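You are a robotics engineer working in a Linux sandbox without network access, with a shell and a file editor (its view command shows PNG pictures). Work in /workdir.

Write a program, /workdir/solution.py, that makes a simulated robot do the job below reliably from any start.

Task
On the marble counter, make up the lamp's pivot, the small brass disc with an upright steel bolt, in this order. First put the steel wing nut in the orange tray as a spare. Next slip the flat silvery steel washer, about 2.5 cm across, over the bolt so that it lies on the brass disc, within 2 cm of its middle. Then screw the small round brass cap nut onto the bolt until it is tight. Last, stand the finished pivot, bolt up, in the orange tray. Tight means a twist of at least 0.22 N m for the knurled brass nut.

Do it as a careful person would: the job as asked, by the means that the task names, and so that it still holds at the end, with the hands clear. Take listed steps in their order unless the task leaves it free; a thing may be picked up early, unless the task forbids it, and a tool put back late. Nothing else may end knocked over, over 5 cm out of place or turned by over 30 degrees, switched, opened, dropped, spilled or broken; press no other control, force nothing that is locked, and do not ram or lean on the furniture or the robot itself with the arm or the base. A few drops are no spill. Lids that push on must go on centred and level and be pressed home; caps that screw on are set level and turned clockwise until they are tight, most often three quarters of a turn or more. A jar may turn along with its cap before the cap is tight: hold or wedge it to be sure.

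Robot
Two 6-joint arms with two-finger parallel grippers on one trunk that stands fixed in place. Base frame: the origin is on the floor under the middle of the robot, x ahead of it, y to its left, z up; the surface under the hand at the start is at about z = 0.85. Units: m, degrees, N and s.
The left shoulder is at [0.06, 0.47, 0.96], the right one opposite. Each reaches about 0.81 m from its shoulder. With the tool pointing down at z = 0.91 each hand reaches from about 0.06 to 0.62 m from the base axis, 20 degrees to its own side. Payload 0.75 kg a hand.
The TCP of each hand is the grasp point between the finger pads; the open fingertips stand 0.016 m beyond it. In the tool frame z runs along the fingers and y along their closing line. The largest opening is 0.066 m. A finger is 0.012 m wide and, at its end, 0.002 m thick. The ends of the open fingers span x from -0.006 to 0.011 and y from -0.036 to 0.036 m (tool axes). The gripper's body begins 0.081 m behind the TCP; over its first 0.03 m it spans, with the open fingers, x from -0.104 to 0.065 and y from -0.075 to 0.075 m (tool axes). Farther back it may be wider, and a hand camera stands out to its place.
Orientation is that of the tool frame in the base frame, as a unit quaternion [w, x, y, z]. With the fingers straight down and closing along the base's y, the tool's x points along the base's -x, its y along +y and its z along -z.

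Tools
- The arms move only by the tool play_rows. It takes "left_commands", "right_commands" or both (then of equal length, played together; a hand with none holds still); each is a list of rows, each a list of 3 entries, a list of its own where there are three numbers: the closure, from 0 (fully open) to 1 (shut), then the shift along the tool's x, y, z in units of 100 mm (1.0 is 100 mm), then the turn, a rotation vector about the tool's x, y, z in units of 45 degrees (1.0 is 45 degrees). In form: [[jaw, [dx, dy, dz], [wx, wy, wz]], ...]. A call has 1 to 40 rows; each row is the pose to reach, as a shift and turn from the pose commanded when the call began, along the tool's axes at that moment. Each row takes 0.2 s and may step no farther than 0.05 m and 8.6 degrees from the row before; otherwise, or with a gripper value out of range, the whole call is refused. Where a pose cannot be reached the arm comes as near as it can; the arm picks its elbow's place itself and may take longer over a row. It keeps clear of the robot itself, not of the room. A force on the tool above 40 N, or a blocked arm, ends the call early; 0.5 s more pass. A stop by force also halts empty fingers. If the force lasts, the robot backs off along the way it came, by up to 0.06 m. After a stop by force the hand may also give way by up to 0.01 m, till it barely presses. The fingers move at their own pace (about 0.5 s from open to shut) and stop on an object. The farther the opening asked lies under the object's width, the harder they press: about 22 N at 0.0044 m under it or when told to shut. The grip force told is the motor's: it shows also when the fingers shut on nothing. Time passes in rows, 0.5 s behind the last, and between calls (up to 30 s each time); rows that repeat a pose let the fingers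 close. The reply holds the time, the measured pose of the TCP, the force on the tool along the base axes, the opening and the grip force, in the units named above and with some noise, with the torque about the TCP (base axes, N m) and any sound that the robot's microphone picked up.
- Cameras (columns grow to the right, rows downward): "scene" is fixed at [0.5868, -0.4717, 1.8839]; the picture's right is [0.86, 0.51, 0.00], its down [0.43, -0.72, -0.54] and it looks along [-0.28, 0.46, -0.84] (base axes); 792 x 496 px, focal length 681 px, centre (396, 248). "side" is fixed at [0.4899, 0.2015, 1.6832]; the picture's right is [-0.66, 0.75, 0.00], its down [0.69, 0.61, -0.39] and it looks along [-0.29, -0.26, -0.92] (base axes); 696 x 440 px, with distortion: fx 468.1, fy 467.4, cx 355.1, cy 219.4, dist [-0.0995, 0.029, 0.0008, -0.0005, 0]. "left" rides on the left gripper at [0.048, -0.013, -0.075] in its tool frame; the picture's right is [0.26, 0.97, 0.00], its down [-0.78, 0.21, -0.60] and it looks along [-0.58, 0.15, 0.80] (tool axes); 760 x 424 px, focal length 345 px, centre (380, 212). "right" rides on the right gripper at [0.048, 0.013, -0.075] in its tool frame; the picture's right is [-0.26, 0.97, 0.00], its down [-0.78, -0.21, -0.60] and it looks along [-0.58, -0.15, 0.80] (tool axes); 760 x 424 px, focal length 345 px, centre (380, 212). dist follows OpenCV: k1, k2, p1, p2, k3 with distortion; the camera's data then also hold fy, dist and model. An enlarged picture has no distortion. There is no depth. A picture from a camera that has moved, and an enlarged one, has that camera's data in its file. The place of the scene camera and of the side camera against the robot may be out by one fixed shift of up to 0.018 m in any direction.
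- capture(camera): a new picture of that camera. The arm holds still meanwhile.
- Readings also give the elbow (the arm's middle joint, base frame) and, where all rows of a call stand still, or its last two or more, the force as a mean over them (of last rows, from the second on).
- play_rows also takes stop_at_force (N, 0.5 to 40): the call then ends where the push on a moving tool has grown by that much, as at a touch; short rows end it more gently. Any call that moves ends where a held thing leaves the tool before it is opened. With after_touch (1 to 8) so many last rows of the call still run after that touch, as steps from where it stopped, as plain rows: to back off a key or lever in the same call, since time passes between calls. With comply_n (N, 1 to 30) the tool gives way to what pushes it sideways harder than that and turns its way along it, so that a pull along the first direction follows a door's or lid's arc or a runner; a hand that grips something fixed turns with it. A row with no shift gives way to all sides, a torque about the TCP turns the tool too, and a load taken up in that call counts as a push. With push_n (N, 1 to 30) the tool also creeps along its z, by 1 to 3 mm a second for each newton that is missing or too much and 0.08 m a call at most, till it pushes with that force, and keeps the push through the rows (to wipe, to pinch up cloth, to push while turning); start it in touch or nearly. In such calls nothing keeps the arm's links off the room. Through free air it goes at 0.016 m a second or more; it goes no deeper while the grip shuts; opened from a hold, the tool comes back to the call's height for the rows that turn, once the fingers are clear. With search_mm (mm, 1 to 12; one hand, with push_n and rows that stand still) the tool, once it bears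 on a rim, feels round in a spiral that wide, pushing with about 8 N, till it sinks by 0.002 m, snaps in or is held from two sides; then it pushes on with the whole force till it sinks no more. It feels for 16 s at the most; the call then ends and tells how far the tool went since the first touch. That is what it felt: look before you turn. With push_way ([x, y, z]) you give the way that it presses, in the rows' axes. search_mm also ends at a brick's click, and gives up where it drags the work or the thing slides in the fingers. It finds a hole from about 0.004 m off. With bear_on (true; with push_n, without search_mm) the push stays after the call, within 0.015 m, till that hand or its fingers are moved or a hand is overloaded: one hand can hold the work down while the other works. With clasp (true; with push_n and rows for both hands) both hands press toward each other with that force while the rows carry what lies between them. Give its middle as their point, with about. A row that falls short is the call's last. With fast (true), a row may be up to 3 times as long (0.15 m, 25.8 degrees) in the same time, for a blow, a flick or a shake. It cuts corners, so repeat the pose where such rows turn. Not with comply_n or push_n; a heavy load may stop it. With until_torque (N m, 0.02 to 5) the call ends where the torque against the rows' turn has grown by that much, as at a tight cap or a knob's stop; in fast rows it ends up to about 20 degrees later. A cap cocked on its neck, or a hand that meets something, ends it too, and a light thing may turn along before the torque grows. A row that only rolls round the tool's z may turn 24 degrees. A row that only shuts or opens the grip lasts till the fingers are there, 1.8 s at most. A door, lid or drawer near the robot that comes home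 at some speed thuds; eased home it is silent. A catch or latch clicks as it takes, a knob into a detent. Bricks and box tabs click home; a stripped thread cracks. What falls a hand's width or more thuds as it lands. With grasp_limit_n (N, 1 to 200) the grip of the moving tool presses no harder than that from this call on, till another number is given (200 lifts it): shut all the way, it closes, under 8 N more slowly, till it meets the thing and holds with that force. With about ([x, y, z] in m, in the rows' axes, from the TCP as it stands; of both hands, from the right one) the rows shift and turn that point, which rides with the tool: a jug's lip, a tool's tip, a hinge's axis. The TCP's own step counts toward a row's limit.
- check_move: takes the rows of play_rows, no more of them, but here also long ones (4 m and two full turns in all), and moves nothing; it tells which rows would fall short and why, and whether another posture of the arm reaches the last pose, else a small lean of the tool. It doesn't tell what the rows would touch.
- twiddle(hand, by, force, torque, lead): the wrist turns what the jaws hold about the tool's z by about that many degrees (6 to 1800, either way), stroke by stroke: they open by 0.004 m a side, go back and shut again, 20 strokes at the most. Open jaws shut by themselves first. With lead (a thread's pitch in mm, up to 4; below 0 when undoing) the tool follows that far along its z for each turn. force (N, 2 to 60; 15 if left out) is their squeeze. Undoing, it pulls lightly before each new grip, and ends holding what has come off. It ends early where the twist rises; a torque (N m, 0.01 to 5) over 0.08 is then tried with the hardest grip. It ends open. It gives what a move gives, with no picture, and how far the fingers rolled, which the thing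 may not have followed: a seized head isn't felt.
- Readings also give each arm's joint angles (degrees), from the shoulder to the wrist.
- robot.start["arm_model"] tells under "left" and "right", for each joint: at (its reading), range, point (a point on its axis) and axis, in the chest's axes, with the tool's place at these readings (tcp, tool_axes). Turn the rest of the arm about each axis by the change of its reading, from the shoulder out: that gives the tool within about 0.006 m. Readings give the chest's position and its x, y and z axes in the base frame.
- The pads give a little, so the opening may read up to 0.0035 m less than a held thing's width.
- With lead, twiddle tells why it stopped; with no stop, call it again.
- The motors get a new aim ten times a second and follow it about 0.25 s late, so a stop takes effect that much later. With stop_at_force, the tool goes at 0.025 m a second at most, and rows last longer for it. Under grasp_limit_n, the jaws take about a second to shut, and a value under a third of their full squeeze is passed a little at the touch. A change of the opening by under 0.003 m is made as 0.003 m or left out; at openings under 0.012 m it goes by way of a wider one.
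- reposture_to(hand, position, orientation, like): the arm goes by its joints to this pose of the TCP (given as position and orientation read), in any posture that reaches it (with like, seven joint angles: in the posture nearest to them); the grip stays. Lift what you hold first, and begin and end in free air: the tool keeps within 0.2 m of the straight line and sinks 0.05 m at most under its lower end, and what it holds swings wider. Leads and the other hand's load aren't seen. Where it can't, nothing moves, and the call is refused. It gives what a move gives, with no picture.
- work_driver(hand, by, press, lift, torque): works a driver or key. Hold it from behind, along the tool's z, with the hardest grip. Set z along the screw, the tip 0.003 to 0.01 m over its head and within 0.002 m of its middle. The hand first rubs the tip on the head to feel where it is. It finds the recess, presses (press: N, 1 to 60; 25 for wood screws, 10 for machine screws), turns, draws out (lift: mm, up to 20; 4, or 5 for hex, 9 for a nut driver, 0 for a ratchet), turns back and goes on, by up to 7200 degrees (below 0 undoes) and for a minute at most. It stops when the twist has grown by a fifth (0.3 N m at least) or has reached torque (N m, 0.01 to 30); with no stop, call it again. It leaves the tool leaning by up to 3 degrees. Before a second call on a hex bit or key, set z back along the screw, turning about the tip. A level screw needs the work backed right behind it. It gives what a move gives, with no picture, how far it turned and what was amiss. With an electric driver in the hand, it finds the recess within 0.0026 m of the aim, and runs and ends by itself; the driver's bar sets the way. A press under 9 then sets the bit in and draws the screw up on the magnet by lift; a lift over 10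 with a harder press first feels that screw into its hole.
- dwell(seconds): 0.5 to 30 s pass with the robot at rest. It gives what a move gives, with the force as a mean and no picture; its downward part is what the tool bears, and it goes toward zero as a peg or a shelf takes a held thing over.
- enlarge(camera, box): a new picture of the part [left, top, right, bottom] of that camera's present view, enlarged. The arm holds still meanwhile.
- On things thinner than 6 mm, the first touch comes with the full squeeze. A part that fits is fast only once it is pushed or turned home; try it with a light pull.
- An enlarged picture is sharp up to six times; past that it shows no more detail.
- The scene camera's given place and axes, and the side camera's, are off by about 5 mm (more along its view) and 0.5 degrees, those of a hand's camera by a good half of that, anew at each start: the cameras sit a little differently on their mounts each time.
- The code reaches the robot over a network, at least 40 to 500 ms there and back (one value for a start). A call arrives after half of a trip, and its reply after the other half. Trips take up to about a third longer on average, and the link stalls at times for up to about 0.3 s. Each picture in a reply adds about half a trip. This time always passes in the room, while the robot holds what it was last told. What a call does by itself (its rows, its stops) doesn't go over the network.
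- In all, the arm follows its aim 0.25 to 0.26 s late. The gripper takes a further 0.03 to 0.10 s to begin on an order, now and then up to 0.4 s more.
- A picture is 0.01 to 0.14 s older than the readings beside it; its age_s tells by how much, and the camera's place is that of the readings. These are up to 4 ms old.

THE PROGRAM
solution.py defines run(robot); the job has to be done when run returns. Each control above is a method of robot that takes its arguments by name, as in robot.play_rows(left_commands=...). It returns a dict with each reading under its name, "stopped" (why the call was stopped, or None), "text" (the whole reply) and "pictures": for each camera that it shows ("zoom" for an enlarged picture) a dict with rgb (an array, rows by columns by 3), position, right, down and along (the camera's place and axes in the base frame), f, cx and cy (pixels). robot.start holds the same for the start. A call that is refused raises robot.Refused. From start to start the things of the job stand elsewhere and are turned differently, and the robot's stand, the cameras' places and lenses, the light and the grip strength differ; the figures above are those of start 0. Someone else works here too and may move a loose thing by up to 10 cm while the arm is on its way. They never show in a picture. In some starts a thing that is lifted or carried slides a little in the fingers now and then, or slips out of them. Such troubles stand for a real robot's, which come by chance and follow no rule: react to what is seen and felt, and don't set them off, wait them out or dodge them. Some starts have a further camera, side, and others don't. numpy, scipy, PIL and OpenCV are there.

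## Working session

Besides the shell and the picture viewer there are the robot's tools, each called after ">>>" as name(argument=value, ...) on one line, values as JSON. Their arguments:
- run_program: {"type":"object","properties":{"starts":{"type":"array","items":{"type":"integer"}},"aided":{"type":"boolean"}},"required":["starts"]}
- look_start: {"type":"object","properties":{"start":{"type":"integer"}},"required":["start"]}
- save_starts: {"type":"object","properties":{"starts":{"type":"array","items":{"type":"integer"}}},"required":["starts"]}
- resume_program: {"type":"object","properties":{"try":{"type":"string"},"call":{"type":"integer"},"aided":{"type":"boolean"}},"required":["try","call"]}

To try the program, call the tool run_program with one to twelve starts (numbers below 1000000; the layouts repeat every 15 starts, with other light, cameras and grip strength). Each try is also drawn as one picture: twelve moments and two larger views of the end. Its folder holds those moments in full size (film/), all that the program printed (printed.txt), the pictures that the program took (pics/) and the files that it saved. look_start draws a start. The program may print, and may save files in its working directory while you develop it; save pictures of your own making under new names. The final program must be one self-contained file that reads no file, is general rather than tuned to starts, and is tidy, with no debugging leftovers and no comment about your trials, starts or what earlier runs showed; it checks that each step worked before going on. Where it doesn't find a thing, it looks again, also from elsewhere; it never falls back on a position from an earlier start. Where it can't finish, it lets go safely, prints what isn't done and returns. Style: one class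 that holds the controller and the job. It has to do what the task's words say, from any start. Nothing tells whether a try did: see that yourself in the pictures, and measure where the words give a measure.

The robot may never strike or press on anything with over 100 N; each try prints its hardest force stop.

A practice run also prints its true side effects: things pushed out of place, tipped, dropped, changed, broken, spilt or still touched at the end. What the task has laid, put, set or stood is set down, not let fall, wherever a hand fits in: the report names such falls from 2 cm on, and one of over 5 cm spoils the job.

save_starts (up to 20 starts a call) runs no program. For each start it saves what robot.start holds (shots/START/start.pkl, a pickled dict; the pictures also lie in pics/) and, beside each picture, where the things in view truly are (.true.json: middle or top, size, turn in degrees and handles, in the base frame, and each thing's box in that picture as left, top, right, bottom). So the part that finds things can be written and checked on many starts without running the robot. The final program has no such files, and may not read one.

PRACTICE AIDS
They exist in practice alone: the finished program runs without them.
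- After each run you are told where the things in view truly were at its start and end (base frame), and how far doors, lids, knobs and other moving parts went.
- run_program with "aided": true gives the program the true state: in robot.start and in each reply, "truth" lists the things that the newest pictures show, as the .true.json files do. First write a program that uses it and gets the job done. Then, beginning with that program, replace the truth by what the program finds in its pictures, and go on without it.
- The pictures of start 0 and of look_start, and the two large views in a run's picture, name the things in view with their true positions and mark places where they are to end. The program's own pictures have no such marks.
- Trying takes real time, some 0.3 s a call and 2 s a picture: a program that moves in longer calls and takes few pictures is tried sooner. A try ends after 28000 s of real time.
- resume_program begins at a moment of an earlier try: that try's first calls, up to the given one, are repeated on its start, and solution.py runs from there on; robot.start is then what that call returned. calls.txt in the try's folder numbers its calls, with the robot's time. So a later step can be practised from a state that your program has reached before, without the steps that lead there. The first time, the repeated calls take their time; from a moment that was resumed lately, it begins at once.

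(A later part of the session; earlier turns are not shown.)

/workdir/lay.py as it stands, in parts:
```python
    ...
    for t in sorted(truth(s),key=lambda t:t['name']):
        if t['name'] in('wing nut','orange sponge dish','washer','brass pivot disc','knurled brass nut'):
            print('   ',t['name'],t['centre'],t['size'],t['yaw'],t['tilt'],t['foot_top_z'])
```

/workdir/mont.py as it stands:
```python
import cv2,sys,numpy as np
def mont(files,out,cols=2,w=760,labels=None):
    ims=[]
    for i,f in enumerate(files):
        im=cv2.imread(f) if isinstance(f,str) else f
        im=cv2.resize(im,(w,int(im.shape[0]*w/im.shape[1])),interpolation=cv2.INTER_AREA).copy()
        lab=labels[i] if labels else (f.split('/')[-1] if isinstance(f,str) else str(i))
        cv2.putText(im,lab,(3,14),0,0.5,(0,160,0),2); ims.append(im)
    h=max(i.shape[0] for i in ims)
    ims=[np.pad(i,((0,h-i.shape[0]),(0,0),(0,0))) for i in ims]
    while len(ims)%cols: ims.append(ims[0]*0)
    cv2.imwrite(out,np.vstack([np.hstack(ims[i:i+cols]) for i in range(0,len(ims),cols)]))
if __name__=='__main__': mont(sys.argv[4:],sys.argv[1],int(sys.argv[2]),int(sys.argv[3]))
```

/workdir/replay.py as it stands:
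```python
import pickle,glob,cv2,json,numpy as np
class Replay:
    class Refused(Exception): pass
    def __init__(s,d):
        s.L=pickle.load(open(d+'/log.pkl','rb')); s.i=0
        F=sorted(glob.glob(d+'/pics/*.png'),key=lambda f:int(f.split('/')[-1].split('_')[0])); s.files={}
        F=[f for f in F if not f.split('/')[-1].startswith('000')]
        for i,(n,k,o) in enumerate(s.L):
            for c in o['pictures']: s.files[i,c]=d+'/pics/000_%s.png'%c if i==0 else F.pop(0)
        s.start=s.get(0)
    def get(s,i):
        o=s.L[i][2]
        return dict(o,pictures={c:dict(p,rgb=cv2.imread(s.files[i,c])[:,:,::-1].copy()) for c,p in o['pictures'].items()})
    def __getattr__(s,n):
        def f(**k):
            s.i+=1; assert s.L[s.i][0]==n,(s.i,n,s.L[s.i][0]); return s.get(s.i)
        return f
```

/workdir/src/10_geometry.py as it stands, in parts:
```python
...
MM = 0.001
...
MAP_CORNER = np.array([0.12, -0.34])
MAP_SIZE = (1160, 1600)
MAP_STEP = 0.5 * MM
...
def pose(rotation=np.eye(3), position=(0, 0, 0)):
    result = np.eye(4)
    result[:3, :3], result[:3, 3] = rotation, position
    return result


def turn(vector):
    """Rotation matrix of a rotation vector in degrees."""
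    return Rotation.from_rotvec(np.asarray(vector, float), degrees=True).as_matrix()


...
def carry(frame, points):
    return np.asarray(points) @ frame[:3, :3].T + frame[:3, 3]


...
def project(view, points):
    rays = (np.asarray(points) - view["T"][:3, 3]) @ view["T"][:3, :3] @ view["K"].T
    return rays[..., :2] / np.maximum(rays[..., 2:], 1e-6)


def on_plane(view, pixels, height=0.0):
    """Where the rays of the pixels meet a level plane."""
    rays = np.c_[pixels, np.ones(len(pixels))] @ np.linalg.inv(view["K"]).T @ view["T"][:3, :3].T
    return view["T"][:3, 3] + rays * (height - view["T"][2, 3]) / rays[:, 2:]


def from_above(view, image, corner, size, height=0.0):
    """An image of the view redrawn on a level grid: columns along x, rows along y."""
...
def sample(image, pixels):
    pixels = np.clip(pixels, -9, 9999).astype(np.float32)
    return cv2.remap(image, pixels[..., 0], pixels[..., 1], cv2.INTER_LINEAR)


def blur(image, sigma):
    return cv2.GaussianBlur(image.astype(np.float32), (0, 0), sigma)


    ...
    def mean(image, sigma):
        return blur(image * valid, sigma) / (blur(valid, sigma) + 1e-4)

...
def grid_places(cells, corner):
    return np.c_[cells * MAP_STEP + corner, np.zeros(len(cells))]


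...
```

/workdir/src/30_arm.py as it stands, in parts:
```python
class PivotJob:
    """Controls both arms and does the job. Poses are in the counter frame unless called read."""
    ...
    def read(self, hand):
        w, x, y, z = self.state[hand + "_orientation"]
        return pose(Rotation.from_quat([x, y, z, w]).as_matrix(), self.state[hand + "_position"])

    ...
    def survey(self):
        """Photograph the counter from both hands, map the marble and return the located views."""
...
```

```bash
cd /workdir; ls runs; for d in runs/006*; do echo $d; grep -v "^    True" $d/out.txt | sed 's/array//g'; done; grep "True" runs/006_start0/out.txt
```

```text
002_start3
003_start3
003_start9
004_start3
005_start3
006_start0
006_start10
006_start13
006_start2
006_start4
006_start7
runs/006_start0
left [(0.37, ([ 1.2, -4. , -6.9]), ([ 48.2, -12.4, -73.8])), (0.38, ([ 1.3, -3.9, -6.8]), ([ 48.2, -12.5, -73.9])), (0.32, ([ 1.5, -4. , -7.1]), ([ 47.7, -12.5, -73.8]))]
right [(0.41, ([0. , 3.3, 2.3]), ([ 48.3,  12.1, -74.7])), (0.39, ([-0.4,  2.9,  2.1]), ([ 48.6,  12.6, -74.6]))]
right [-0.5 -1.4 -3. ] [-0.78 -0.83  0.95]
left [-2.2  0.7 -0.1] [-1.1   2.88  0.3 ]
left [-3.4 -1.2  0.8] [-1.49  2.83  1.03]
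left [-4.1 -3.1  1.4] [-2.    2.57  1.27]
right [-0.4 -1.3 -3.9] [-0.76 -0.93  0.76]
real time 54
runs/006_start10
left [(0.38, ([ 3.1, -3.2, -2.3]), ([ 48.1, -12.5, -74.2])), (0.35, ([ 2.8, -3.1, -2.3]), ([ 48.4, -12.6, -74.1])), (0.25, ([ 2.5, -3.5, -1.1]), ([ 48.2, -12.4, -74.1]))]
right [(0.34, ([-0.7, -2. , -0.2]), ([ 47.8,  12.3, -74.7])), (0.33, ([-0.9, -2. , -0.4]), ([ 48.1,  12.3, -74.4]))]
right [-2.5  5.   1.3] [ 3.09  1.84 -1.43]
    False [0. 0. 0.]
left [ 0.6  1.  -2. ] [ 0.39 -0.2   0.06]
left [ 0.   0.5 -1.8] [ 0.42 -0.11  0.05]
left [-0.8 -0.1 -1.2] [ 0.42 -0.05  0.05]
right [-3.1  2.5  1.1] [ 2.71  2.33 -0.66]
real time 58
runs/006_start13
left [(0.42, ([ 4.5, -0.6, -4.7]), ([ 48.1, -12.5, -74.2])), (0.46, ([ 5.2, -0.7, -4.9]), ([ 47.5, -12.3, -74.2])), (0.39, ([ 4.7, -0.7, -4.8]), ([ 48. , -12.5, -74.2]))]
right [(0.27, ([ 4.8,  1.2, -3.4]), ([ 48. ,  12.1, -74.7])), (0.27, ([ 4. ,  1.3, -3.5]), ([ 48.4,  12.2, -74.8]))]
right [-3.2 -0.  -1.7] [0.04 0.4  0.81]
left [-2.9  2.6 -1.7] [-1.    3.21  1.22]
left [-4.  0. -1.] [-1.38  3.17  2.07]
left [-3.7 -2.9 -1.2] [-1.97  2.9   2.36]
right [-2.2 -1.3 -2. ] [-0.01  0.37  0.78]
real time 54
runs/006_start2
left [(0.47, ([-1.8,  2.8,  0.4]), ([ 47.9, -12.8, -74.4])), (0.45, ([-1.9,  2.5,  0.1]), ([ 48. , -12.5, -74.2])), (0.31, ([-1.7,  3.1, -0.7]), ([ 48.1, -13.1, -74.1]))]
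right [(0.41, ([-1.3,  2.6,  0.7]), ([ 48.8,  12.9, -74.2])), (0.36, ([-1.3,  2.2,  1.3]), ([ 48.9,  13.3, -74.7]))]
right [-4.1  8.3  0.1] [ 5.37  2.58 -1.22]
left [ 1.4  1.7 -2.4] [-0.26  0.89 -0.04]
left [-0.7  0.  -2.3] [-0.39  0.93  0.11]
left [-2.9 -1.8 -2.6] [-0.49  0.84  0.19]
right [-6.1  4.   0.3] [ 4.89  3.38 -0.08]
real time 57
runs/006_start4
left [(0.35, ([-1.4, -0.2, -1.1]), ([ 48.5, -12.8, -74.1])), (0.38, ([-1.4, -0.3, -1.2]), ([ 48.5, -12.8, -73.8])), (0.35, ([-1.4, -0.5, -1. ]), ([ 48.5, -12.7, -73.9]))]
right [(0.38, ([ 1.6,  2. , -4.8]), ([ 47.8,  13. , -74.6])), (0.33, ([ 2. ,  2. , -4.6]), ([ 47.4,  12.9, -75. ]))]
right [ 2.4  0.9 -1.8] [-0.76 -2.15  0.58]
left [ 0.4 -2.2  2.1] [-1.12  0.57  1.09]
left [ 0.2 -2.3  1.9] [-1.14  0.45  1.26]
left [ 0.2 -2.3  1.7] [-1.17  0.25  1.29]
right [ 0.9  2.1 -2. ] [-0.46 -2.18  0.18]
real time 64
runs/006_start7
left [(0.35, ([-0.1,  0.9,  0.1]), ([ 48.3, -12.7, -74.1])), (0.35, ([0.1, 0.9, 0.3]), ([ 48.4, -12.7, -74. ])), (0.33, ([0.4, 1. , 0.5]), ([ 48. , -12.6, -74.3]))]
right [(0.42, ([-1.6,  0.1, -2.7]), ([ 48.4,  12.2, -74.2])), (0.36, ([-1.5,  0.1, -2.5]), ([ 48.4,  12. , -74.5]))]
right [-3.3  5.4  0.5] [ 3.03  1.9  -3.39]
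left [-2.1 -1.1 -2.1] [-1.16  0.29  1.13]
left [-1.2 -2.  -2.1] [-1.16  0.15  1.29]
left [-0.5 -2.9 -2. ] [-1.15 -0.03  1.33]
right [-1.1  2.8  1.5] [ 2.78  2.36 -2.68]
real time 69
    True [-0.2  2.7  0.3]
    True [ 0.1 -0.  -0. ]
    True [-0.5 -0.1 -0.1]
    True [ 0.1 -0.2  0.1]
    True [ 0.3 -0.   0.1]
    True [0.1 0.  0. ]
    True [-0.7 -0.5 -0.3]
    True [-0.1  0.  -0.1]
    True [-0.2 -0.6 -0. ]
    True [-0.  -0.   0.1]
```

```bash
cd /workdir; cat > src/20_things.py <<'E'

# ---------------------------------------------------------------- the things
# A shape is a list of convex solids, each given by points around the middle of the thing's foot.

def rings(*sections):
    """Points on circles around z, each given by radius and height in mm."""
    angles = np.linspace(0, 2 * np.pi, 60, endpoint=False)
    return np.vstack([np.c_[r * np.cos(angles), r * np.sin(angles), np.full(60, z)] for r, z in sections]) * MM


def rounded(length, width, radius, height):
    corner = rings((radius, height)) @ turn([0, 0, 3])
    return corner + np.sign(corner) * [length / 2 - radius, width / 2 - radius, 0] * MM


def wing(side):
    profile = [(7.0, 3.0), (5.5, 10.0), (14.5, 18.3), (16.5, 19.0), (18.5, 18.0), (19.0, 15.5), (17.5, 11.5)]
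    return np.array([(side * x, y, z) for x, z in profile for y in (-1.2, 1.2)]) * MM


SHAPES = {
    "tray": [np.vstack([rounded(125, 85, 12, 20.5), rounded(119, 79, 10, 2)])],
    "pivot": [rings((33.5, 0.3), (33.5, 3.0))],
    "cap nut": [rings((13.7, 0), (13.7, 11), (11, 15.3), (6, 18.2), (1, 19))],
    "washer": [rings((12, 2.4)), rings((6.4, 2.4))],
    "wing nut": [rings((5.7, 10)), rings((3.4, 10)), wing(-1), wing(1)],
    "bolt end": [rings((3.0, 60)), rings((4.6, 59.5))],
}


def contour(view, solids, frame, count=60):
    """Points along the solids' outlines in the thing's own frame, and their normals in the picture."""
    points, normals = [], []
    for solid in solids:
        pixels = project(view, carry(frame, solid))
        loop = cv2.convexHull(pixels.astype(np.float32), returnPoints=False).ravel()
        loop = np.r_[loop, loop[0]]
        sides = np.diff(pixels[loop], axis=0)
        lengths = np.linalg.norm(sides, axis=1) + 1e-9
        run = np.r_[0, np.cumsum(lengths)]
        stops = (np.arange(count) + 0.5) / count * run[-1]
        points.append(np.array([np.interp(stops, run, axis) for axis in solid[loop].T]).T)
        normals.append((sides[:, ::-1] * [1, -1] / lengths[:, None])[np.searchsorted(run, stops) - 1])
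    return np.vstack(points), np.vstack(normals)


def pixel_size(view, point):
    return max((point - view["T"][:3, 3]) @ view["T"][:3, 2], 0.01) / view["K"][0, 0]


def unhidden(view):
    """Where the picture shows no dark finger or arm."""
    if "unhidden" not in view:
        light = blur(view["rgb"].max(2), 1.0)
        dark = cv2.morphologyEx((light < 0.33 * np.percentile(light, 95)).astype(np.uint8),
                                cv2.MORPH_OPEN, np.ones((3, 3), np.uint8))
        _, labels = cv2.connectedComponents(dark)
        at_border = np.r_[labels[0], labels[-1], labels[:, 0], labels[:, -1]]
        free = ~np.isin(labels, at_border[at_border > 0])
        view["unhidden"] = cv2.erode(free.astype(np.float32), np.ones((7, 7)), borderValue=0)
    return view["unhidden"]


def edges(image, sigma):
    """The colour structure tensor (xx, xy, yy), scaled so that a clear edge gives about one."""
    smooth = np.log(blur(image, sigma) + 30)
    dx, dy = (cv2.Sobel(smooth, cv2.CV_32F, *order, scale=sigma / 8) for order in ((1, 0), (0, 1)))
    tensor = np.dstack([np.einsum("ijk,ijk->ij", a, b) for a, b in ((dx, dx), (dx, dy), (dy, dy))])
    energy = tensor[..., 0] + tensor[..., 2]
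    return tensor / (energy + 0.012 * np.sqrt(energy) + 0.008 ** 2)[..., None]


def edge_scores(view, solids, frame, trials, slack):
    """For each trial pose near a frame, how well edges follow the outline; and the part in view."""
    points, normals = contour(view, solids, frame)
    seen = sample(unhidden(view), project(view, carry(frame, points))[None])[0] > 0.5
    if seen.mean() < 0.15:
        return np.zeros(len(trials)), 0.0
    sigma = float(np.clip(round(2 * slack / pixel_size(view, frame[:3, 3])) / 2, 0.8, 5))
    if ("edges", sigma) not in view:
        view["edges", sigma] = edges(view["rgb"], sigma) * unhidden(view)[..., None]
    moved = points[seen] @ trials[:, :3, :3].transpose(0, 2, 1) + trials[:, None, :3, 3]
    x, y = normals[seen].T
    across = np.c_[x * x - y * y, 4 * x * y, y * y - x * x]
    return np.einsum("tpk,pk->t", sample(view["edges", sigma], project(view, moved)), across) / len(seen), seen.mean()


def fit(views, solids, frame, spread, plane=np.eye(3)):
    """The pose within spread (x, y, z, turns about them) of a frame that best fits the views' edges.

    Also gives the fit's quality, from 0 to 1, and how much of the outline was in view."""
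    spread = np.r_[spread, np.zeros(6 - len(spread))]
    free = np.flatnonzero(spread)
    count = {1: 20, 2: 12, 3: 6}.get(len(free), 2)
    lattice = np.array(list(itertools.product(np.linspace(-1, 1, 2 * count + 1), repeat=len(free))))
    while True:
        steps = np.zeros((len(lattice), 6))
        steps[:, free] = lattice * spread[free]
        trials = np.tile(np.eye(4), (len(steps), 1, 1))
        trials[:, :3, :3] = turn(steps[:, 3:] @ plane.T) @ frame[:3, :3]
        trials[:, :3, 3] = frame[:3, 3] + steps[:, :3] @ plane.T
        pitch = spread[:3].max() / count
        results = [edge_scores(view, solids, frame, trials, max(0.5 * pitch, 0.12 * MM)) for view in views]
        scores, seen = (sum(each) for each in zip(*results))
        if not seen:
            return frame, 0.0, 0.0
        frame = trials[scores.argmax()]
        if pitch < 0.07 * MM:
            return frame, scores.max() / seen, seen
        spread = spread * min(0.55, 2.0 / count)

E
cat > cache.py <<'E'
import sys,pickle,os
src=''.join(open('src/'+f).read() for f in ('10_geometry.py','20_things.py','30_arm.py'))
exec(src)
from replay import Replay
if __name__=='__main__':
  import io,contextlib
  for d in sys.argv[1:]:
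    r=Replay(d); j=PivotJob(r)
    with contextlib.redirect_stdout(io.StringIO()): V=j.survey()
    T={t['name']:t for o in r.L for t in o[2].get('truth',[]) if 'centre' in t}
    pickle.dump(([{k:v[k] for k in('rgb','K','T','hand')} for v in V],j.marble,T),open(d+'/views.pkl','wb'))
E
time python3 cache.py runs/006*
cat > an8.py <<'E'
from cache import *
import glob
from mont import mont
np.set_printoptions(precision=2,suppress=True,linewidth=200)
N={'tray':'orange sponge dish','pivot':'brass pivot disc','cap nut':'knurled brass nut','washer':'washer','wing nut':'wing nut','bolt end':'brass pivot disc'}
def overlay(v,solids,F,size=200):
    p,_=contour(v,solids,F,40); uv=project(v,carry(F,p)); c=(uv.max(0)+uv.min(0))/2; r=(uv.max(0)-uv.min(0)).max()*0.65; k=size/2/r
    im=cv2.warpAffine(v['rgb'][:,:,::-1],np.array([[k,0,size/2-k*c[0]],[0,k,size/2-k*c[1]]]),(size,size),flags=cv2.INTER_CUBIC)
    for u in (uv-c)*k+size/2: cv2.circle(im,(int(round(u[0])),int(round(u[1]))),1,(255,0,0),-1)
    return im
if __name__=='__main__':
  ims=[];ALL={}
  for d in sorted(glob.glob('runs/006*')):
    V,M,T=pickle.load(open(d+'/views.pkl','rb')); Z=V[5:]; off=np.zeros(3)
    for n,t in N.items():
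        t=T[t]; F0=pose(turn([0,0,t['yaw']]),np.r_[t['centre'][:2],0])
        F,s,seen=fit(Z,SHAPES[n],F0 if n!='bolt end' else Fp,[.008,.008,0,0,0,4 if n in('tray','wing nut') else 0])
        if n=='pivot': Fp=F
        print(d[-7:],n,(F-F0)[:2,3]*1000,round(s,2),round(seen,1),end=' | ')
        vs=[v for v in Z if edge_scores(v,SHAPES[n],F,F[None],0)[1]>0.5]
        ALL.setdefault(n,[]).append(([{k:v[k] for k in('rgb','K','T')} for v in vs],F))
        v=max(Z,key=lambda v:edge_scores(v,SHAPES[n],F,F[None],0)[0][0]); ims.append(overlay(v,SHAPES[n],F))
    print()
  mont(ims,'v/a.jpg',6,200); pickle.dump(ALL,open('v/all.pkl','wb'))
E
python3 an8.py
```

```text
_start0 tray [-1.63 -1.04] 0.83 2.2 | _start0 pivot [ 0.13 -2.13] 0.77 2.3 | _start0 cap nut [-0.48 -2.15] 0.78 2.5 | _start0 washer [-0.69 -2.15] 0.83 3.0 | _start0 wing nut [-1.28 -2.52] 0.57 2.0 | _start0 bolt end [-0.54 -1.8 ] 0.74 2.0 | 
start10 tray [0.3  2.62] 0.86 1.6 | start10 pivot [0.54 2.44] 0.77 3.2 | start10 cap nut [-0.26  1.37] 0.76 2.9 | start10 washer [0.5  1.02] 0.84 2.6 | start10 wing nut [-0.79  2.42] 0.54 2.9 | start10 bolt end [-0.3   2.41] 0.74 3.0 | 
start13 tray [-4.25 -1.78] 0.84 2.1 | start13 pivot [-1.72 -2.94] 0.84 2.9 | start13 cap nut [-1.09 -4.37] 0.73 2.3 | start13 washer [-1.48 -2.02] 0.79 2.7 | start13 wing nut [-0.89 -2.96] 0.56 2.8 | start13 bolt end [-2.13 -3.06] 0.78 1.4 | 
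_start2 tray [-0.49  3.51] 0.89 2.2 | _start2 pivot [-3.63  1.24] 0.74 3.2 | _start2 cap nut [-3.07 -1.09] 0.77 3.3 | _start2 washer [-2.3   1.26] 0.77 3.0 | _start2 wing nut [1.04 0.99] 0.62 1.8 | _start2 bolt end [-5.33  1.26] 0.7 2.0 | 
_start4 tray [ 0.74 -1.04] 0.87 2.4 | _start4 pivot [ 2.78 -0.7 ] 0.84 2.6 | _start4 cap nut [ 1.81 -0.48] 0.77 1.8 | _start4 washer [ 2.15 -0.96] 0.82 2.9 | _start4 wing nut [ 1.98 -0.69] 0.55 2.0 | _start4 bolt end [ 2.56 -0.44] 0.79 1.2 | 
_start7 tray [-1.98  1.78] 0.85 2.6 | _start7 pivot [0.91 1.26] 0.77 2.9 | _start7 cap nut [ 0.5  -0.11] 0.73 2.1 | _start7 washer [1.44 1.33] 0.79 2.0 | _start7 wing nut [0.   3.16] 0.6 2.0 | _start7 bolt end [0.46 1.35] 0.81 3.0 | 
real	0m59.665s
user	1m5.241s
sys	0m1.568s
```

View /workdir/v/a.jpg

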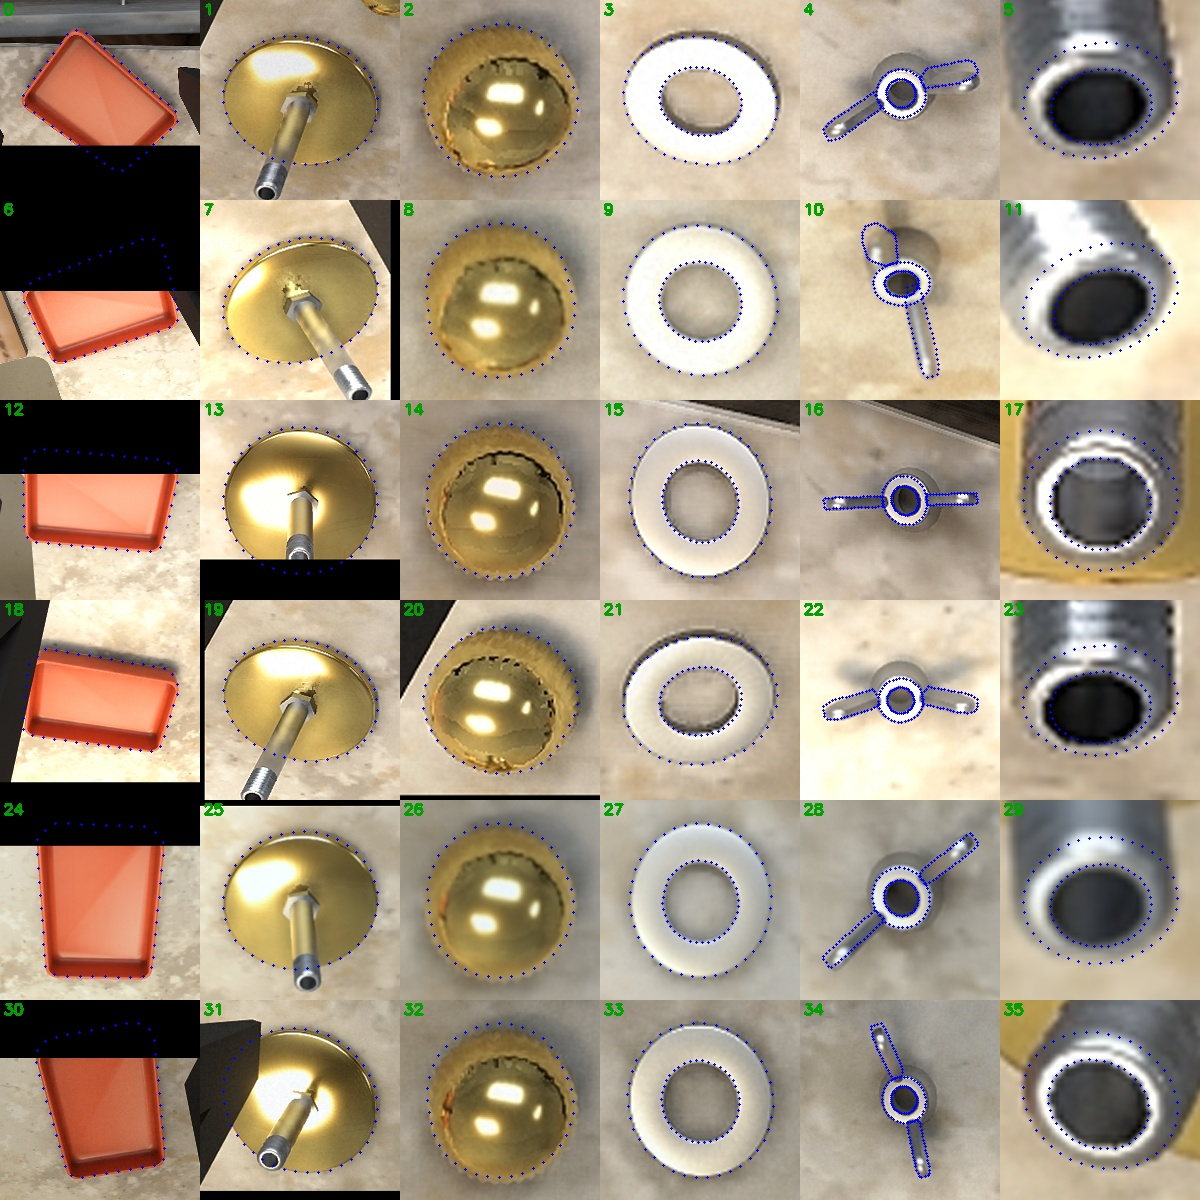

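```bash
cd /workdir; cat > an9.py <<'E'
from cache import *
import glob
from scipy.optimize import minimize
np.set_printoptions(precision=4,suppress=True,linewidth=200)
N={'tray':'orange sponge dish','pivot':'brass pivot disc','cap nut':'knurled brass nut','washer':'washer','wing nut':'wing nut'}
ALL=pickle.load(open('v/all.pkl','rb')); sc=[]
for i,d in enumerate(sorted(glob.glob('runs/006*'))):
    T=pickle.load(open(d+'/views.pkl','rb'))[2]
    A=np.array([T[t]['centre'][:2] for t in N.values()]); B=np.array([ALL[n][i][1][:2,3] for n in N])
    s=np.linalg.norm(A-A.mean(0))/np.linalg.norm(B-B.mean(0)); sc.append(s)
    for n in ALL:
        vs,F=ALL[n][i]; ALL[n][i]=([dict(v,T=pose(v['T'][:3,:3],v['T'][:3,3]*s)) for v in vs],pose(F[:3,:3],F[:3,3]*s))
print('scale',np.array(sc))
def wing2(side,p):
    profile=[(p[0],3.0),(p[1],10.0),(p[2],p[3]),(p[4],p[5]),(p[6],p[7]),(p[8],15.5),(p[9],11.5)]
    return np.array([(side*x,y,z) for x,z in profile for y in (-p[10],p[10])])*MM
MOD={'tray':(lambda p:[np.vstack([rounded(p[0],p[1],p[2],p[3]),rounded(p[0]-p[4],p[1]-p[4],p[2]-2,2)])],[125,85,12,20.5,6]),
'pivot':(lambda p:[rings((p[0],0.3),(p[1],p[2]))],[33.5,33.5,3]),
'cap nut':(lambda p:[rings((p[0],0),(p[0],p[1]),(p[2],15.3),(p[3],18.2),(1,19))],[13.7,11,11,6]),
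'washer':(lambda p:[rings((p[0],p[2])),rings((p[1],p[2]))],[12,6.4,2.4]),
'bolt end':(lambda p:[rings((p[0],p[1])),rings((p[2],p[3]))],[3,60,4.6,59.5]),
'wing nut':(lambda p:[rings((p[11],p[13])),rings((p[12],p[13])),wing2(-1,p),wing2(1,p)],[7,5.5,14.5,18.3,16.5,19,18.5,18,19,17.5,1.2,5.7,3.4,10])}
for n,(f,p) in MOD.items():
    p=np.array(p,float); D=[e for e in ALL[n] if e[0]]
    g=np.array([pose(position=(x,y,0)) for x in np.arange(-4,5)*.00008 for y in np.arange(-4,5)*.00008])
    def S(p): return np.mean([ (lambda r:sum(a for a,b in r).max()/sum(b for a,b in r))([edge_scores(v,f(p),F,g@F,0) for v in vs]) for vs,F in D])
    for step in (0.5,0.5,0.25,0.25,0.1,0.1):
        D=[(vs,fit(vs,f(p),F,[.001,.001,0,0,0,1 if n in('tray','wing nut') else 0])[0]) for vs,F in D]
        for k in range(len(p)):
            c=[p+np.eye(len(p))[k]*step*a for a in (0,-1,1)]; p=c[int(np.argmax([S(x) for x in c]))]
    print(n,p,round(S(p),3))
    if n in('tray','pivot'):
        ks=np.arange(.985,1.015,.001)
        print('  scale est',np.array([ks[np.argmax([sum(edge_scores(v,[x*k for x in f(p)],F,g@F,0)[0] for v in vs).max() for k in ks])] for vs,F in D]))
    if n=='pivot': P=D
    if n=='bolt end': print(np.array([(a[1]-b[1])[:2,3]*1000 for a,b in zip(D,P)]).round(2).tolist())
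E
time python3 an9.py
```

```text
scale [1.0008 1.0044 1.011  1.0128 0.9994 1.0117]
tray [125.5   85.25  12.    20.15   5.25] 0.898
  scale est [0.995 1.    0.998 1.004 1.004]
pivot [33.4 33.6  3.1] 0.815
  scale est [1.001 0.998 0.996 0.998 0.998 1.001]
cap nut [13.8  9.3 11.4  6. ] 0.792
washer [11.75  6.4   1.9 ] 0.853
bolt end [ 3.   59.75  3.   59.75] 0.946
[[-0.17, 0.03], [-0.17, 0.0], [-0.09, -0.0], [-0.41, -0.01], [0.14, 0.02], [0.04, 0.09]]
wing nut [ 7.25  5.25 13.85 19.4  17.   20.25 18.5  18.   18.75 16.25  1.2   5.95  3.55  8.3 ] 0.664
real	0m15.400s
user	0m14.463s
sys	0m1.401s
```

```bash
cd /workdir; python3 - <<'E'
s=open('src/20_things.py').read()
s=s.replace("[(7.0, 3.0), (5.5, 10.0), (14.5, 18.3), (16.5, 19.0), (18.5, 18.0), (19.0, 15.5), (17.5, 11.5)]","[(7.2, 3.0), (5.3, 9.5), (14.0, 18.8), (16.8, 19.5), (18.5, 18.0), (18.8, 15.5), (16.3, 11.5)]")
a=s.index('SHAPES = {'); b=s.index('def contour')
s=s[:a]+'''SHAPES = {
    "tray": [np.vstack([rounded(125.2, 85.2, 12, 20.2), rounded(120, 80, 10, 2)])],
    "pivot": [rings((33.4, 0.3), (33.5, 3.1))],
    "cap nut": [rings((13.8, 0), (13.8, 9.5), (11.4, 15.3), (6, 18.2), (1, 19))],
    "washer": [rings((11.85, 2.1)), rings((6.4, 2.1))],
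    "wing nut": [rings((5.95, 8.5)), rings((3.55, 8.5)), wing(-1), wing(1)],
    "bolt end": [rings((3.0, 59.8))],
}
# Height and radii (mm) of the circles by which the round things are spotted.
CIRCLES = {"pivot": (2.1, [33.5]), "cap nut": (8.5, [14.0]), "washer": (2.1, [11.9, 6.4]),
           "wing nut": (8.5, [5.95, 3.55])}
RADIUS = {"tray": 50 * MM, "pivot": 33.5 * MM, "cap nut": 14 * MM, "washer": 12 * MM, "wing nut": 19 * MM}
GOOD_FIT = {"tray": 0.45, "pivot": 0.45, "cap nut": 0.45, "washer": 0.45, "wing nut": 0.36}


'''+s[b:]
s+='''
def tints(view):
    """Each pixel's brightness, green and blue, the latter against red, all relative to the marble's."""
    if "tints" not in view:
        rgb = blur(view["rgb"], 1.0) + 1
        values = np.dstack([rgb[..., 0], rgb[..., 1] / rgb[..., 0], rgb[..., 2] / rgb[..., 0]])
        some = values[::4, ::4].reshape(-1, 3)
        marble = some[(some[:, 0] > 0.5 * np.percentile(some[:, 0], 95)) & (some[:, 1] > 0.78) & (some[:, 2] > 0.6)]
        view["tints"] = values / (np.median(marble, axis=0) if len(marble) > 200 else np.float32([200, 0.93, 0.84]))
    return view["tints"]


def looks_like(name, views, frame):
    """Whether the colours in and around a fitted outline suit that thing."""
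    inside, around = [], []
    for view in views:
        outline = project(view, carry(frame, contour(view, [np.vstack(SHAPES[name])], frame)[0]))
        for scales, found in (((0.6, 0.8), inside), ((1.3, 1.5), around)):
            pixels = outline.mean(0) + np.multiply.outer(scales, outline - outline.mean(0))
            shown = sample(unhidden(view), pixels) > 0.5
            if shown.any():
                found.append(sample(tints(view), pixels)[shown])
    if not inside or not around:
        return False
    green, blue = np.percentile(np.vstack(inside), 35, axis=0)[1:]
    if name == "tray":
        return green < 0.78
    on_counter = np.median(np.vstack(around)[:, 0]) > 0.5
    return on_counter and (green > 0.72 and blue < 0.78) == (name in ("pivot", "cap nut"))


def footprint(view, height):
    """The map cells that a view covers well: their slices, first corner and size."""
    rows, columns = view["rgb"].shape[:2]
    places = on_plane(view, np.mgrid[0:columns:15j, 0:rows:15j].reshape(2, -1).T, height)
    cells = (places[(places - view["T"][:3, 3]) @ view["T"][:3, 2] > 0, :2] - MAP_CORNER) / MAP_STEP
    low = np.clip(cells.min(0, initial=1e9), 0, np.array(MAP_SIZE) - 8).astype(int)
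    high = np.clip(cells.max(0, initial=0), low + 8, MAP_SIZE).astype(int)
    return np.s_[low[1]:high[1], low[0]:high[0]], MAP_CORNER + low * MAP_STEP, tuple((high - low).tolist())


def tray_guesses(views):
    orange, shown = np.zeros((2,) + MAP_SIZE[::-1], np.float32)
    for view in views:
        cells, corner, size = footprint(view, 18 * MM)
        light, green, _ = np.moveaxis(tints(view), 2, 0)
        orange[cells] += from_above(view, unhidden(view) * ((green < 0.76) & (light > 0.5)), corner, size, 18 * MM)
        shown[cells] += from_above(view, unhidden(view), corner, size, 18 * MM)
    mask = cv2.morphologyEx((orange > 0.5 * shown + 0.1).astype(np.uint8), cv2.MORPH_OPEN, np.ones((5, 5), np.uint8))
    guesses = []
    for blob in cv2.findContours(mask, cv2.RETR_EXTERNAL, cv2.CHAIN_APPROX_SIMPLE)[0]:
        middle, sides, angle = cv2.minAreaRect(blob)
        if 0.05 < min(sides) * MAP_STEP < 0.11 and 0.09 < max(sides) * MAP_STEP < 0.16:
            guesses.append(pose(turn([0, 0, angle + 90 * (sides[0] < sides[1])]),
                                grid_places(np.array([middle]), MAP_CORNER)[0]))
    return guesses


def round_guesses(name, views, allowed, count=4):
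    """The places where edges best follow that thing's circles."""
    height, radii = CIRCLES[name]
    field = np.zeros(MAP_SIZE[::-1] + (3,), np.float32)
    for view in views:
        cells, corner, size = footprint(view, height * MM)
        xx, xy, yy = np.moveaxis(edges(from_above(view, view["rgb"], corner, size, height * MM), 0.9), 2, 0)
        shown = from_above(view, unhidden(view), corner, size, height * MM)
        field[cells] += np.dstack([(xx - yy) * shown, 2 * xy * shown, shown])
    reach = int(max(radii) * MM / MAP_STEP) + 4
    y, x = np.mgrid[-reach:reach + 1, -reach:reach + 1]
    band = sum(np.exp(-(np.hypot(x, y) - radius * MM / MAP_STEP) ** 2) for radius in radii)
    angle = 2 * np.arctan2(y, x)
    along, askew, shown = (cv2.filter2D(field[..., k].copy(), -1, band * factor / band.sum())
                           for k, factor in enumerate((np.cos(angle), np.sin(angle), 1)))
    score = (along + askew) / (shown + 0.5)
    peaks = np.argwhere((score == cv2.dilate(score, np.ones((25, 25)))) & (score > 0.08))
    places = grid_places(peaks[np.argsort(-score[tuple(peaks.T)]), ::-1], MAP_CORNER)
    return [pose(position=place) for place in places if allowed(place)][:count]


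def refit(name, views, frame, slack):
    """A thing's pose near a frame, on the same level; the fit's quality; how much was in view."""
    swing = {"tray": 1000, "wing nut": 4000}.get(name, 0) * slack
    return fit(views, SHAPES[name], frame, [slack, slack, 0, 0, 0, swing])


def spot(name, views, allowed):
    """The pose of a thing that stands on the counter at an allowed place, or None."""
    best, best_quality = None, GOOD_FIT[name]
    for guess in tray_guesses(views) if name == "tray" else round_guesses(name, views, allowed):
        if name == "wing nut":
            guess = max((guess @ pose(turn([0, 0, yaw])) for yaw in range(0, 180, 5)), key=lambda frame: sum(
                edge_scores(view, SHAPES[name], frame, frame[None], 0.5 * MM)[0][0] for view in views))
        frame, quality, seen = refit(name, views, guess, (12 if name == "tray" else 2.5) * MM)
        print('     spot', name, frame[:2, 3].round(4).tolist(), round(quality, 2), round(seen, 1), looks_like(name, views, frame))
        quality *= min(1.0, seen / 0.6)
        if quality > best_quality and allowed(frame[:3, 3]) and looks_like(name, views, frame):
            best, best_quality = frame, quality
    return best


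def true_scale(views, things):
    """By how much the map has to grow for the tray and the disc to have their real sizes."""
    def quality(scale):
        return sum(fit(views, [solid / scale for solid in SHAPES[name]], things[name], [0.8 * MM] * 2)[1]
                   for name in ("tray", "pivot") if things.get(name) is not None)

    scales = np.linspace(0.97, 1.03, 31)
    scores = np.array([quality(scale) for scale in scales])
    weights = np.exp((scores - scores.max()) / 0.02)
    return weights @ scales / weights.sum()

'''
open('src/20_things.py','w').write(s)
E
cat > an10.py <<'E'
from cache import *
import glob,time,io,contextlib
for d in sorted(glob.glob('runs/006*')):
    V,M,T=pickle.load(open(d+'/views.pkl','rb')); Z=V[5:]; th={}; t0=time.time(); print(d)
    for n in RADIUS:
        b=io.StringIO()
        with contextlib.redirect_stdout(b):
            th[n]=spot(n,Z,lambda p:all(f is None or np.linalg.norm(p-f[:3,3])>RADIUS[m]+0.005 for m,f in th.items()))
        print('  ',n,None if th[n] is None else th[n][:2,3].round(3),[l.split('] ')[1] for l in b.getvalue().splitlines()])
    t1=time.time();print(true_scale(Z,th),t1-t0,time.time()-t1)
E
python3 an10.py
```

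```text
runs/006_start0
   tray [ 0.35  -0.041] ['0.84 2.2 True']
   pivot [0.451 0.172] ['0.77 2.3 True', '0.52 1.0 False', '0.58 0.3 False', '0.5 0.3 False']
   cap nut [0.38  0.198] ['0.8 2.5 True', '0.41 1.0 False', '0.23 3.0 False', '0.53 1.0 False']
   washer [0.428 0.058] ['0.86 3.0 True', '0.48 0.7 True', '0.45 0.8 True', '0.46 0.4 True']
   wing nut [0.331 0.104] ['0.67 2.0 True', '0.22 3.3 False', '0.3 0.8 True', '0.31 0.7 True']
0.9995425050847221 2.976027250289917 0.3105180263519287
runs/006_start10
   tray [ 0.363 -0.133] ['0.86 1.6 True']
   pivot [0.455 0.101] ['0.77 3.2 True', '0.54 0.9 False', '0.47 0.5 False', '0.61 0.2 False']
   cap nut [0.38  0.152] ['0.77 3.0 True', '0.37 2.4 False', '0.32 1.0 False', '0.9 0.2 False']
   washer [0.328 0.1  ] ['0.85 2.6 True', '0.45 0.7 True', '0.46 1.0 True', '0.4 0.7 True']
   wing nut [0.469 0.023] ['0.64 2.9 True', '0.36 0.6 True', '0.39 0.6 True', '0.25 0.9 True']
1.0059353698082247 2.7981011867523193 0.32959747314453125
runs/006_start13
   tray [ 0.376 -0.041] ['0.85 2.1 True']
   pivot [0.342 0.12 ] ['0.83 2.9 True', '0.53 1.0 False', '0.32 2.3 False', '0.25 2.8 False']
   cap nut [0.329 0.246] ['0.76 2.3 True', '0.43 2.6 False', '0.19 0.6 True', '0.39 1.0 False']
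   washer [0.264 0.092] ['0.84 2.7 True', '0.31 3.0 True', '0.41 1.0 True', '0.44 1.0 True']
   wing nut [0.269 0.159] ['0.65 2.8 True', '0.3 1.0 True', '0.27 2.0 False', '0.31 1.0 True']
1.0140386433999116 2.977010726928711 0.3398613929748535
runs/006_start2
   tray [ 0.464 -0.082] ['0.89 2.2 True']
   pivot [0.474 0.144] ['0.74 3.1 True', '0.64 0.8 False', '0.45 0.7 False', '0.43 0.4 False']
   cap nut [0.377 0.149] ['0.79 3.3 True', '0.19 3.0 False', '0.27 1.0 False', '0.61 0.5 False']
   washer [0.43  0.076] ['0.8 3.0 True', '0.42 0.8 True', '0.41 0.5 True', '0.4 0.6 True']
   wing nut [ 0.329 -0.039] ['0.7 1.8 True', '0.39 0.6 True', '0.3 1.0 True', '0.32 0.8 True']
1.0122950826108614 2.6972312927246094 0.3363938331604004
runs/006_start4
   tray [0.401 0.015] ['0.88 2.4 True']
   pivot [0.393 0.141] ['0.82 2.6 True', '0.49 1.0 False', '0.78 0.3 False', '0.39 1.0 False']
   cap nut [0.332 0.25 ] ['0.79 1.8 True', '0.36 2.7 False', '0.36 1.0 False', '0.11 1.2 False']
   washer [0.272 0.117] ['0.83 2.9 True', '0.43 1.0 True', '0.43 1.0 True', '0.37 0.5 True']
   wing nut [0.293 0.19 ] ['0.62 2.0 True', '0.36 0.8 True', '0.32 1.0 True', '0.31 1.0 True']
0.9969392035648972 2.770181179046631 0.3439497947692871
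runs/006_start7
   tray [0.394 0.051] ['0.87 2.6 True']
   pivot [0.358 0.167] ['0.77 2.8 True', '0.56 1.0 False', '0.25 2.8 False', '0.48 0.4 False']
   cap nut [0.331 0.251] ['0.77 2.1 True', '0.38 2.0 False', '0.35 1.1 False', '0.34 1.0 False']
   washer [0.288 0.199] ['0.83 2.0 True', '0.39 2.3 True', '0.74 0.2 True', '0.45 1.0 True']
   wing nut [ 0.286 -0.001] ['0.65 2.0 True', '0.33 0.8 True', '0.23 1.0 True', '0.35 1.0 True']
1.00791442328289 2.8257827758789062 0.35998964309692383
```

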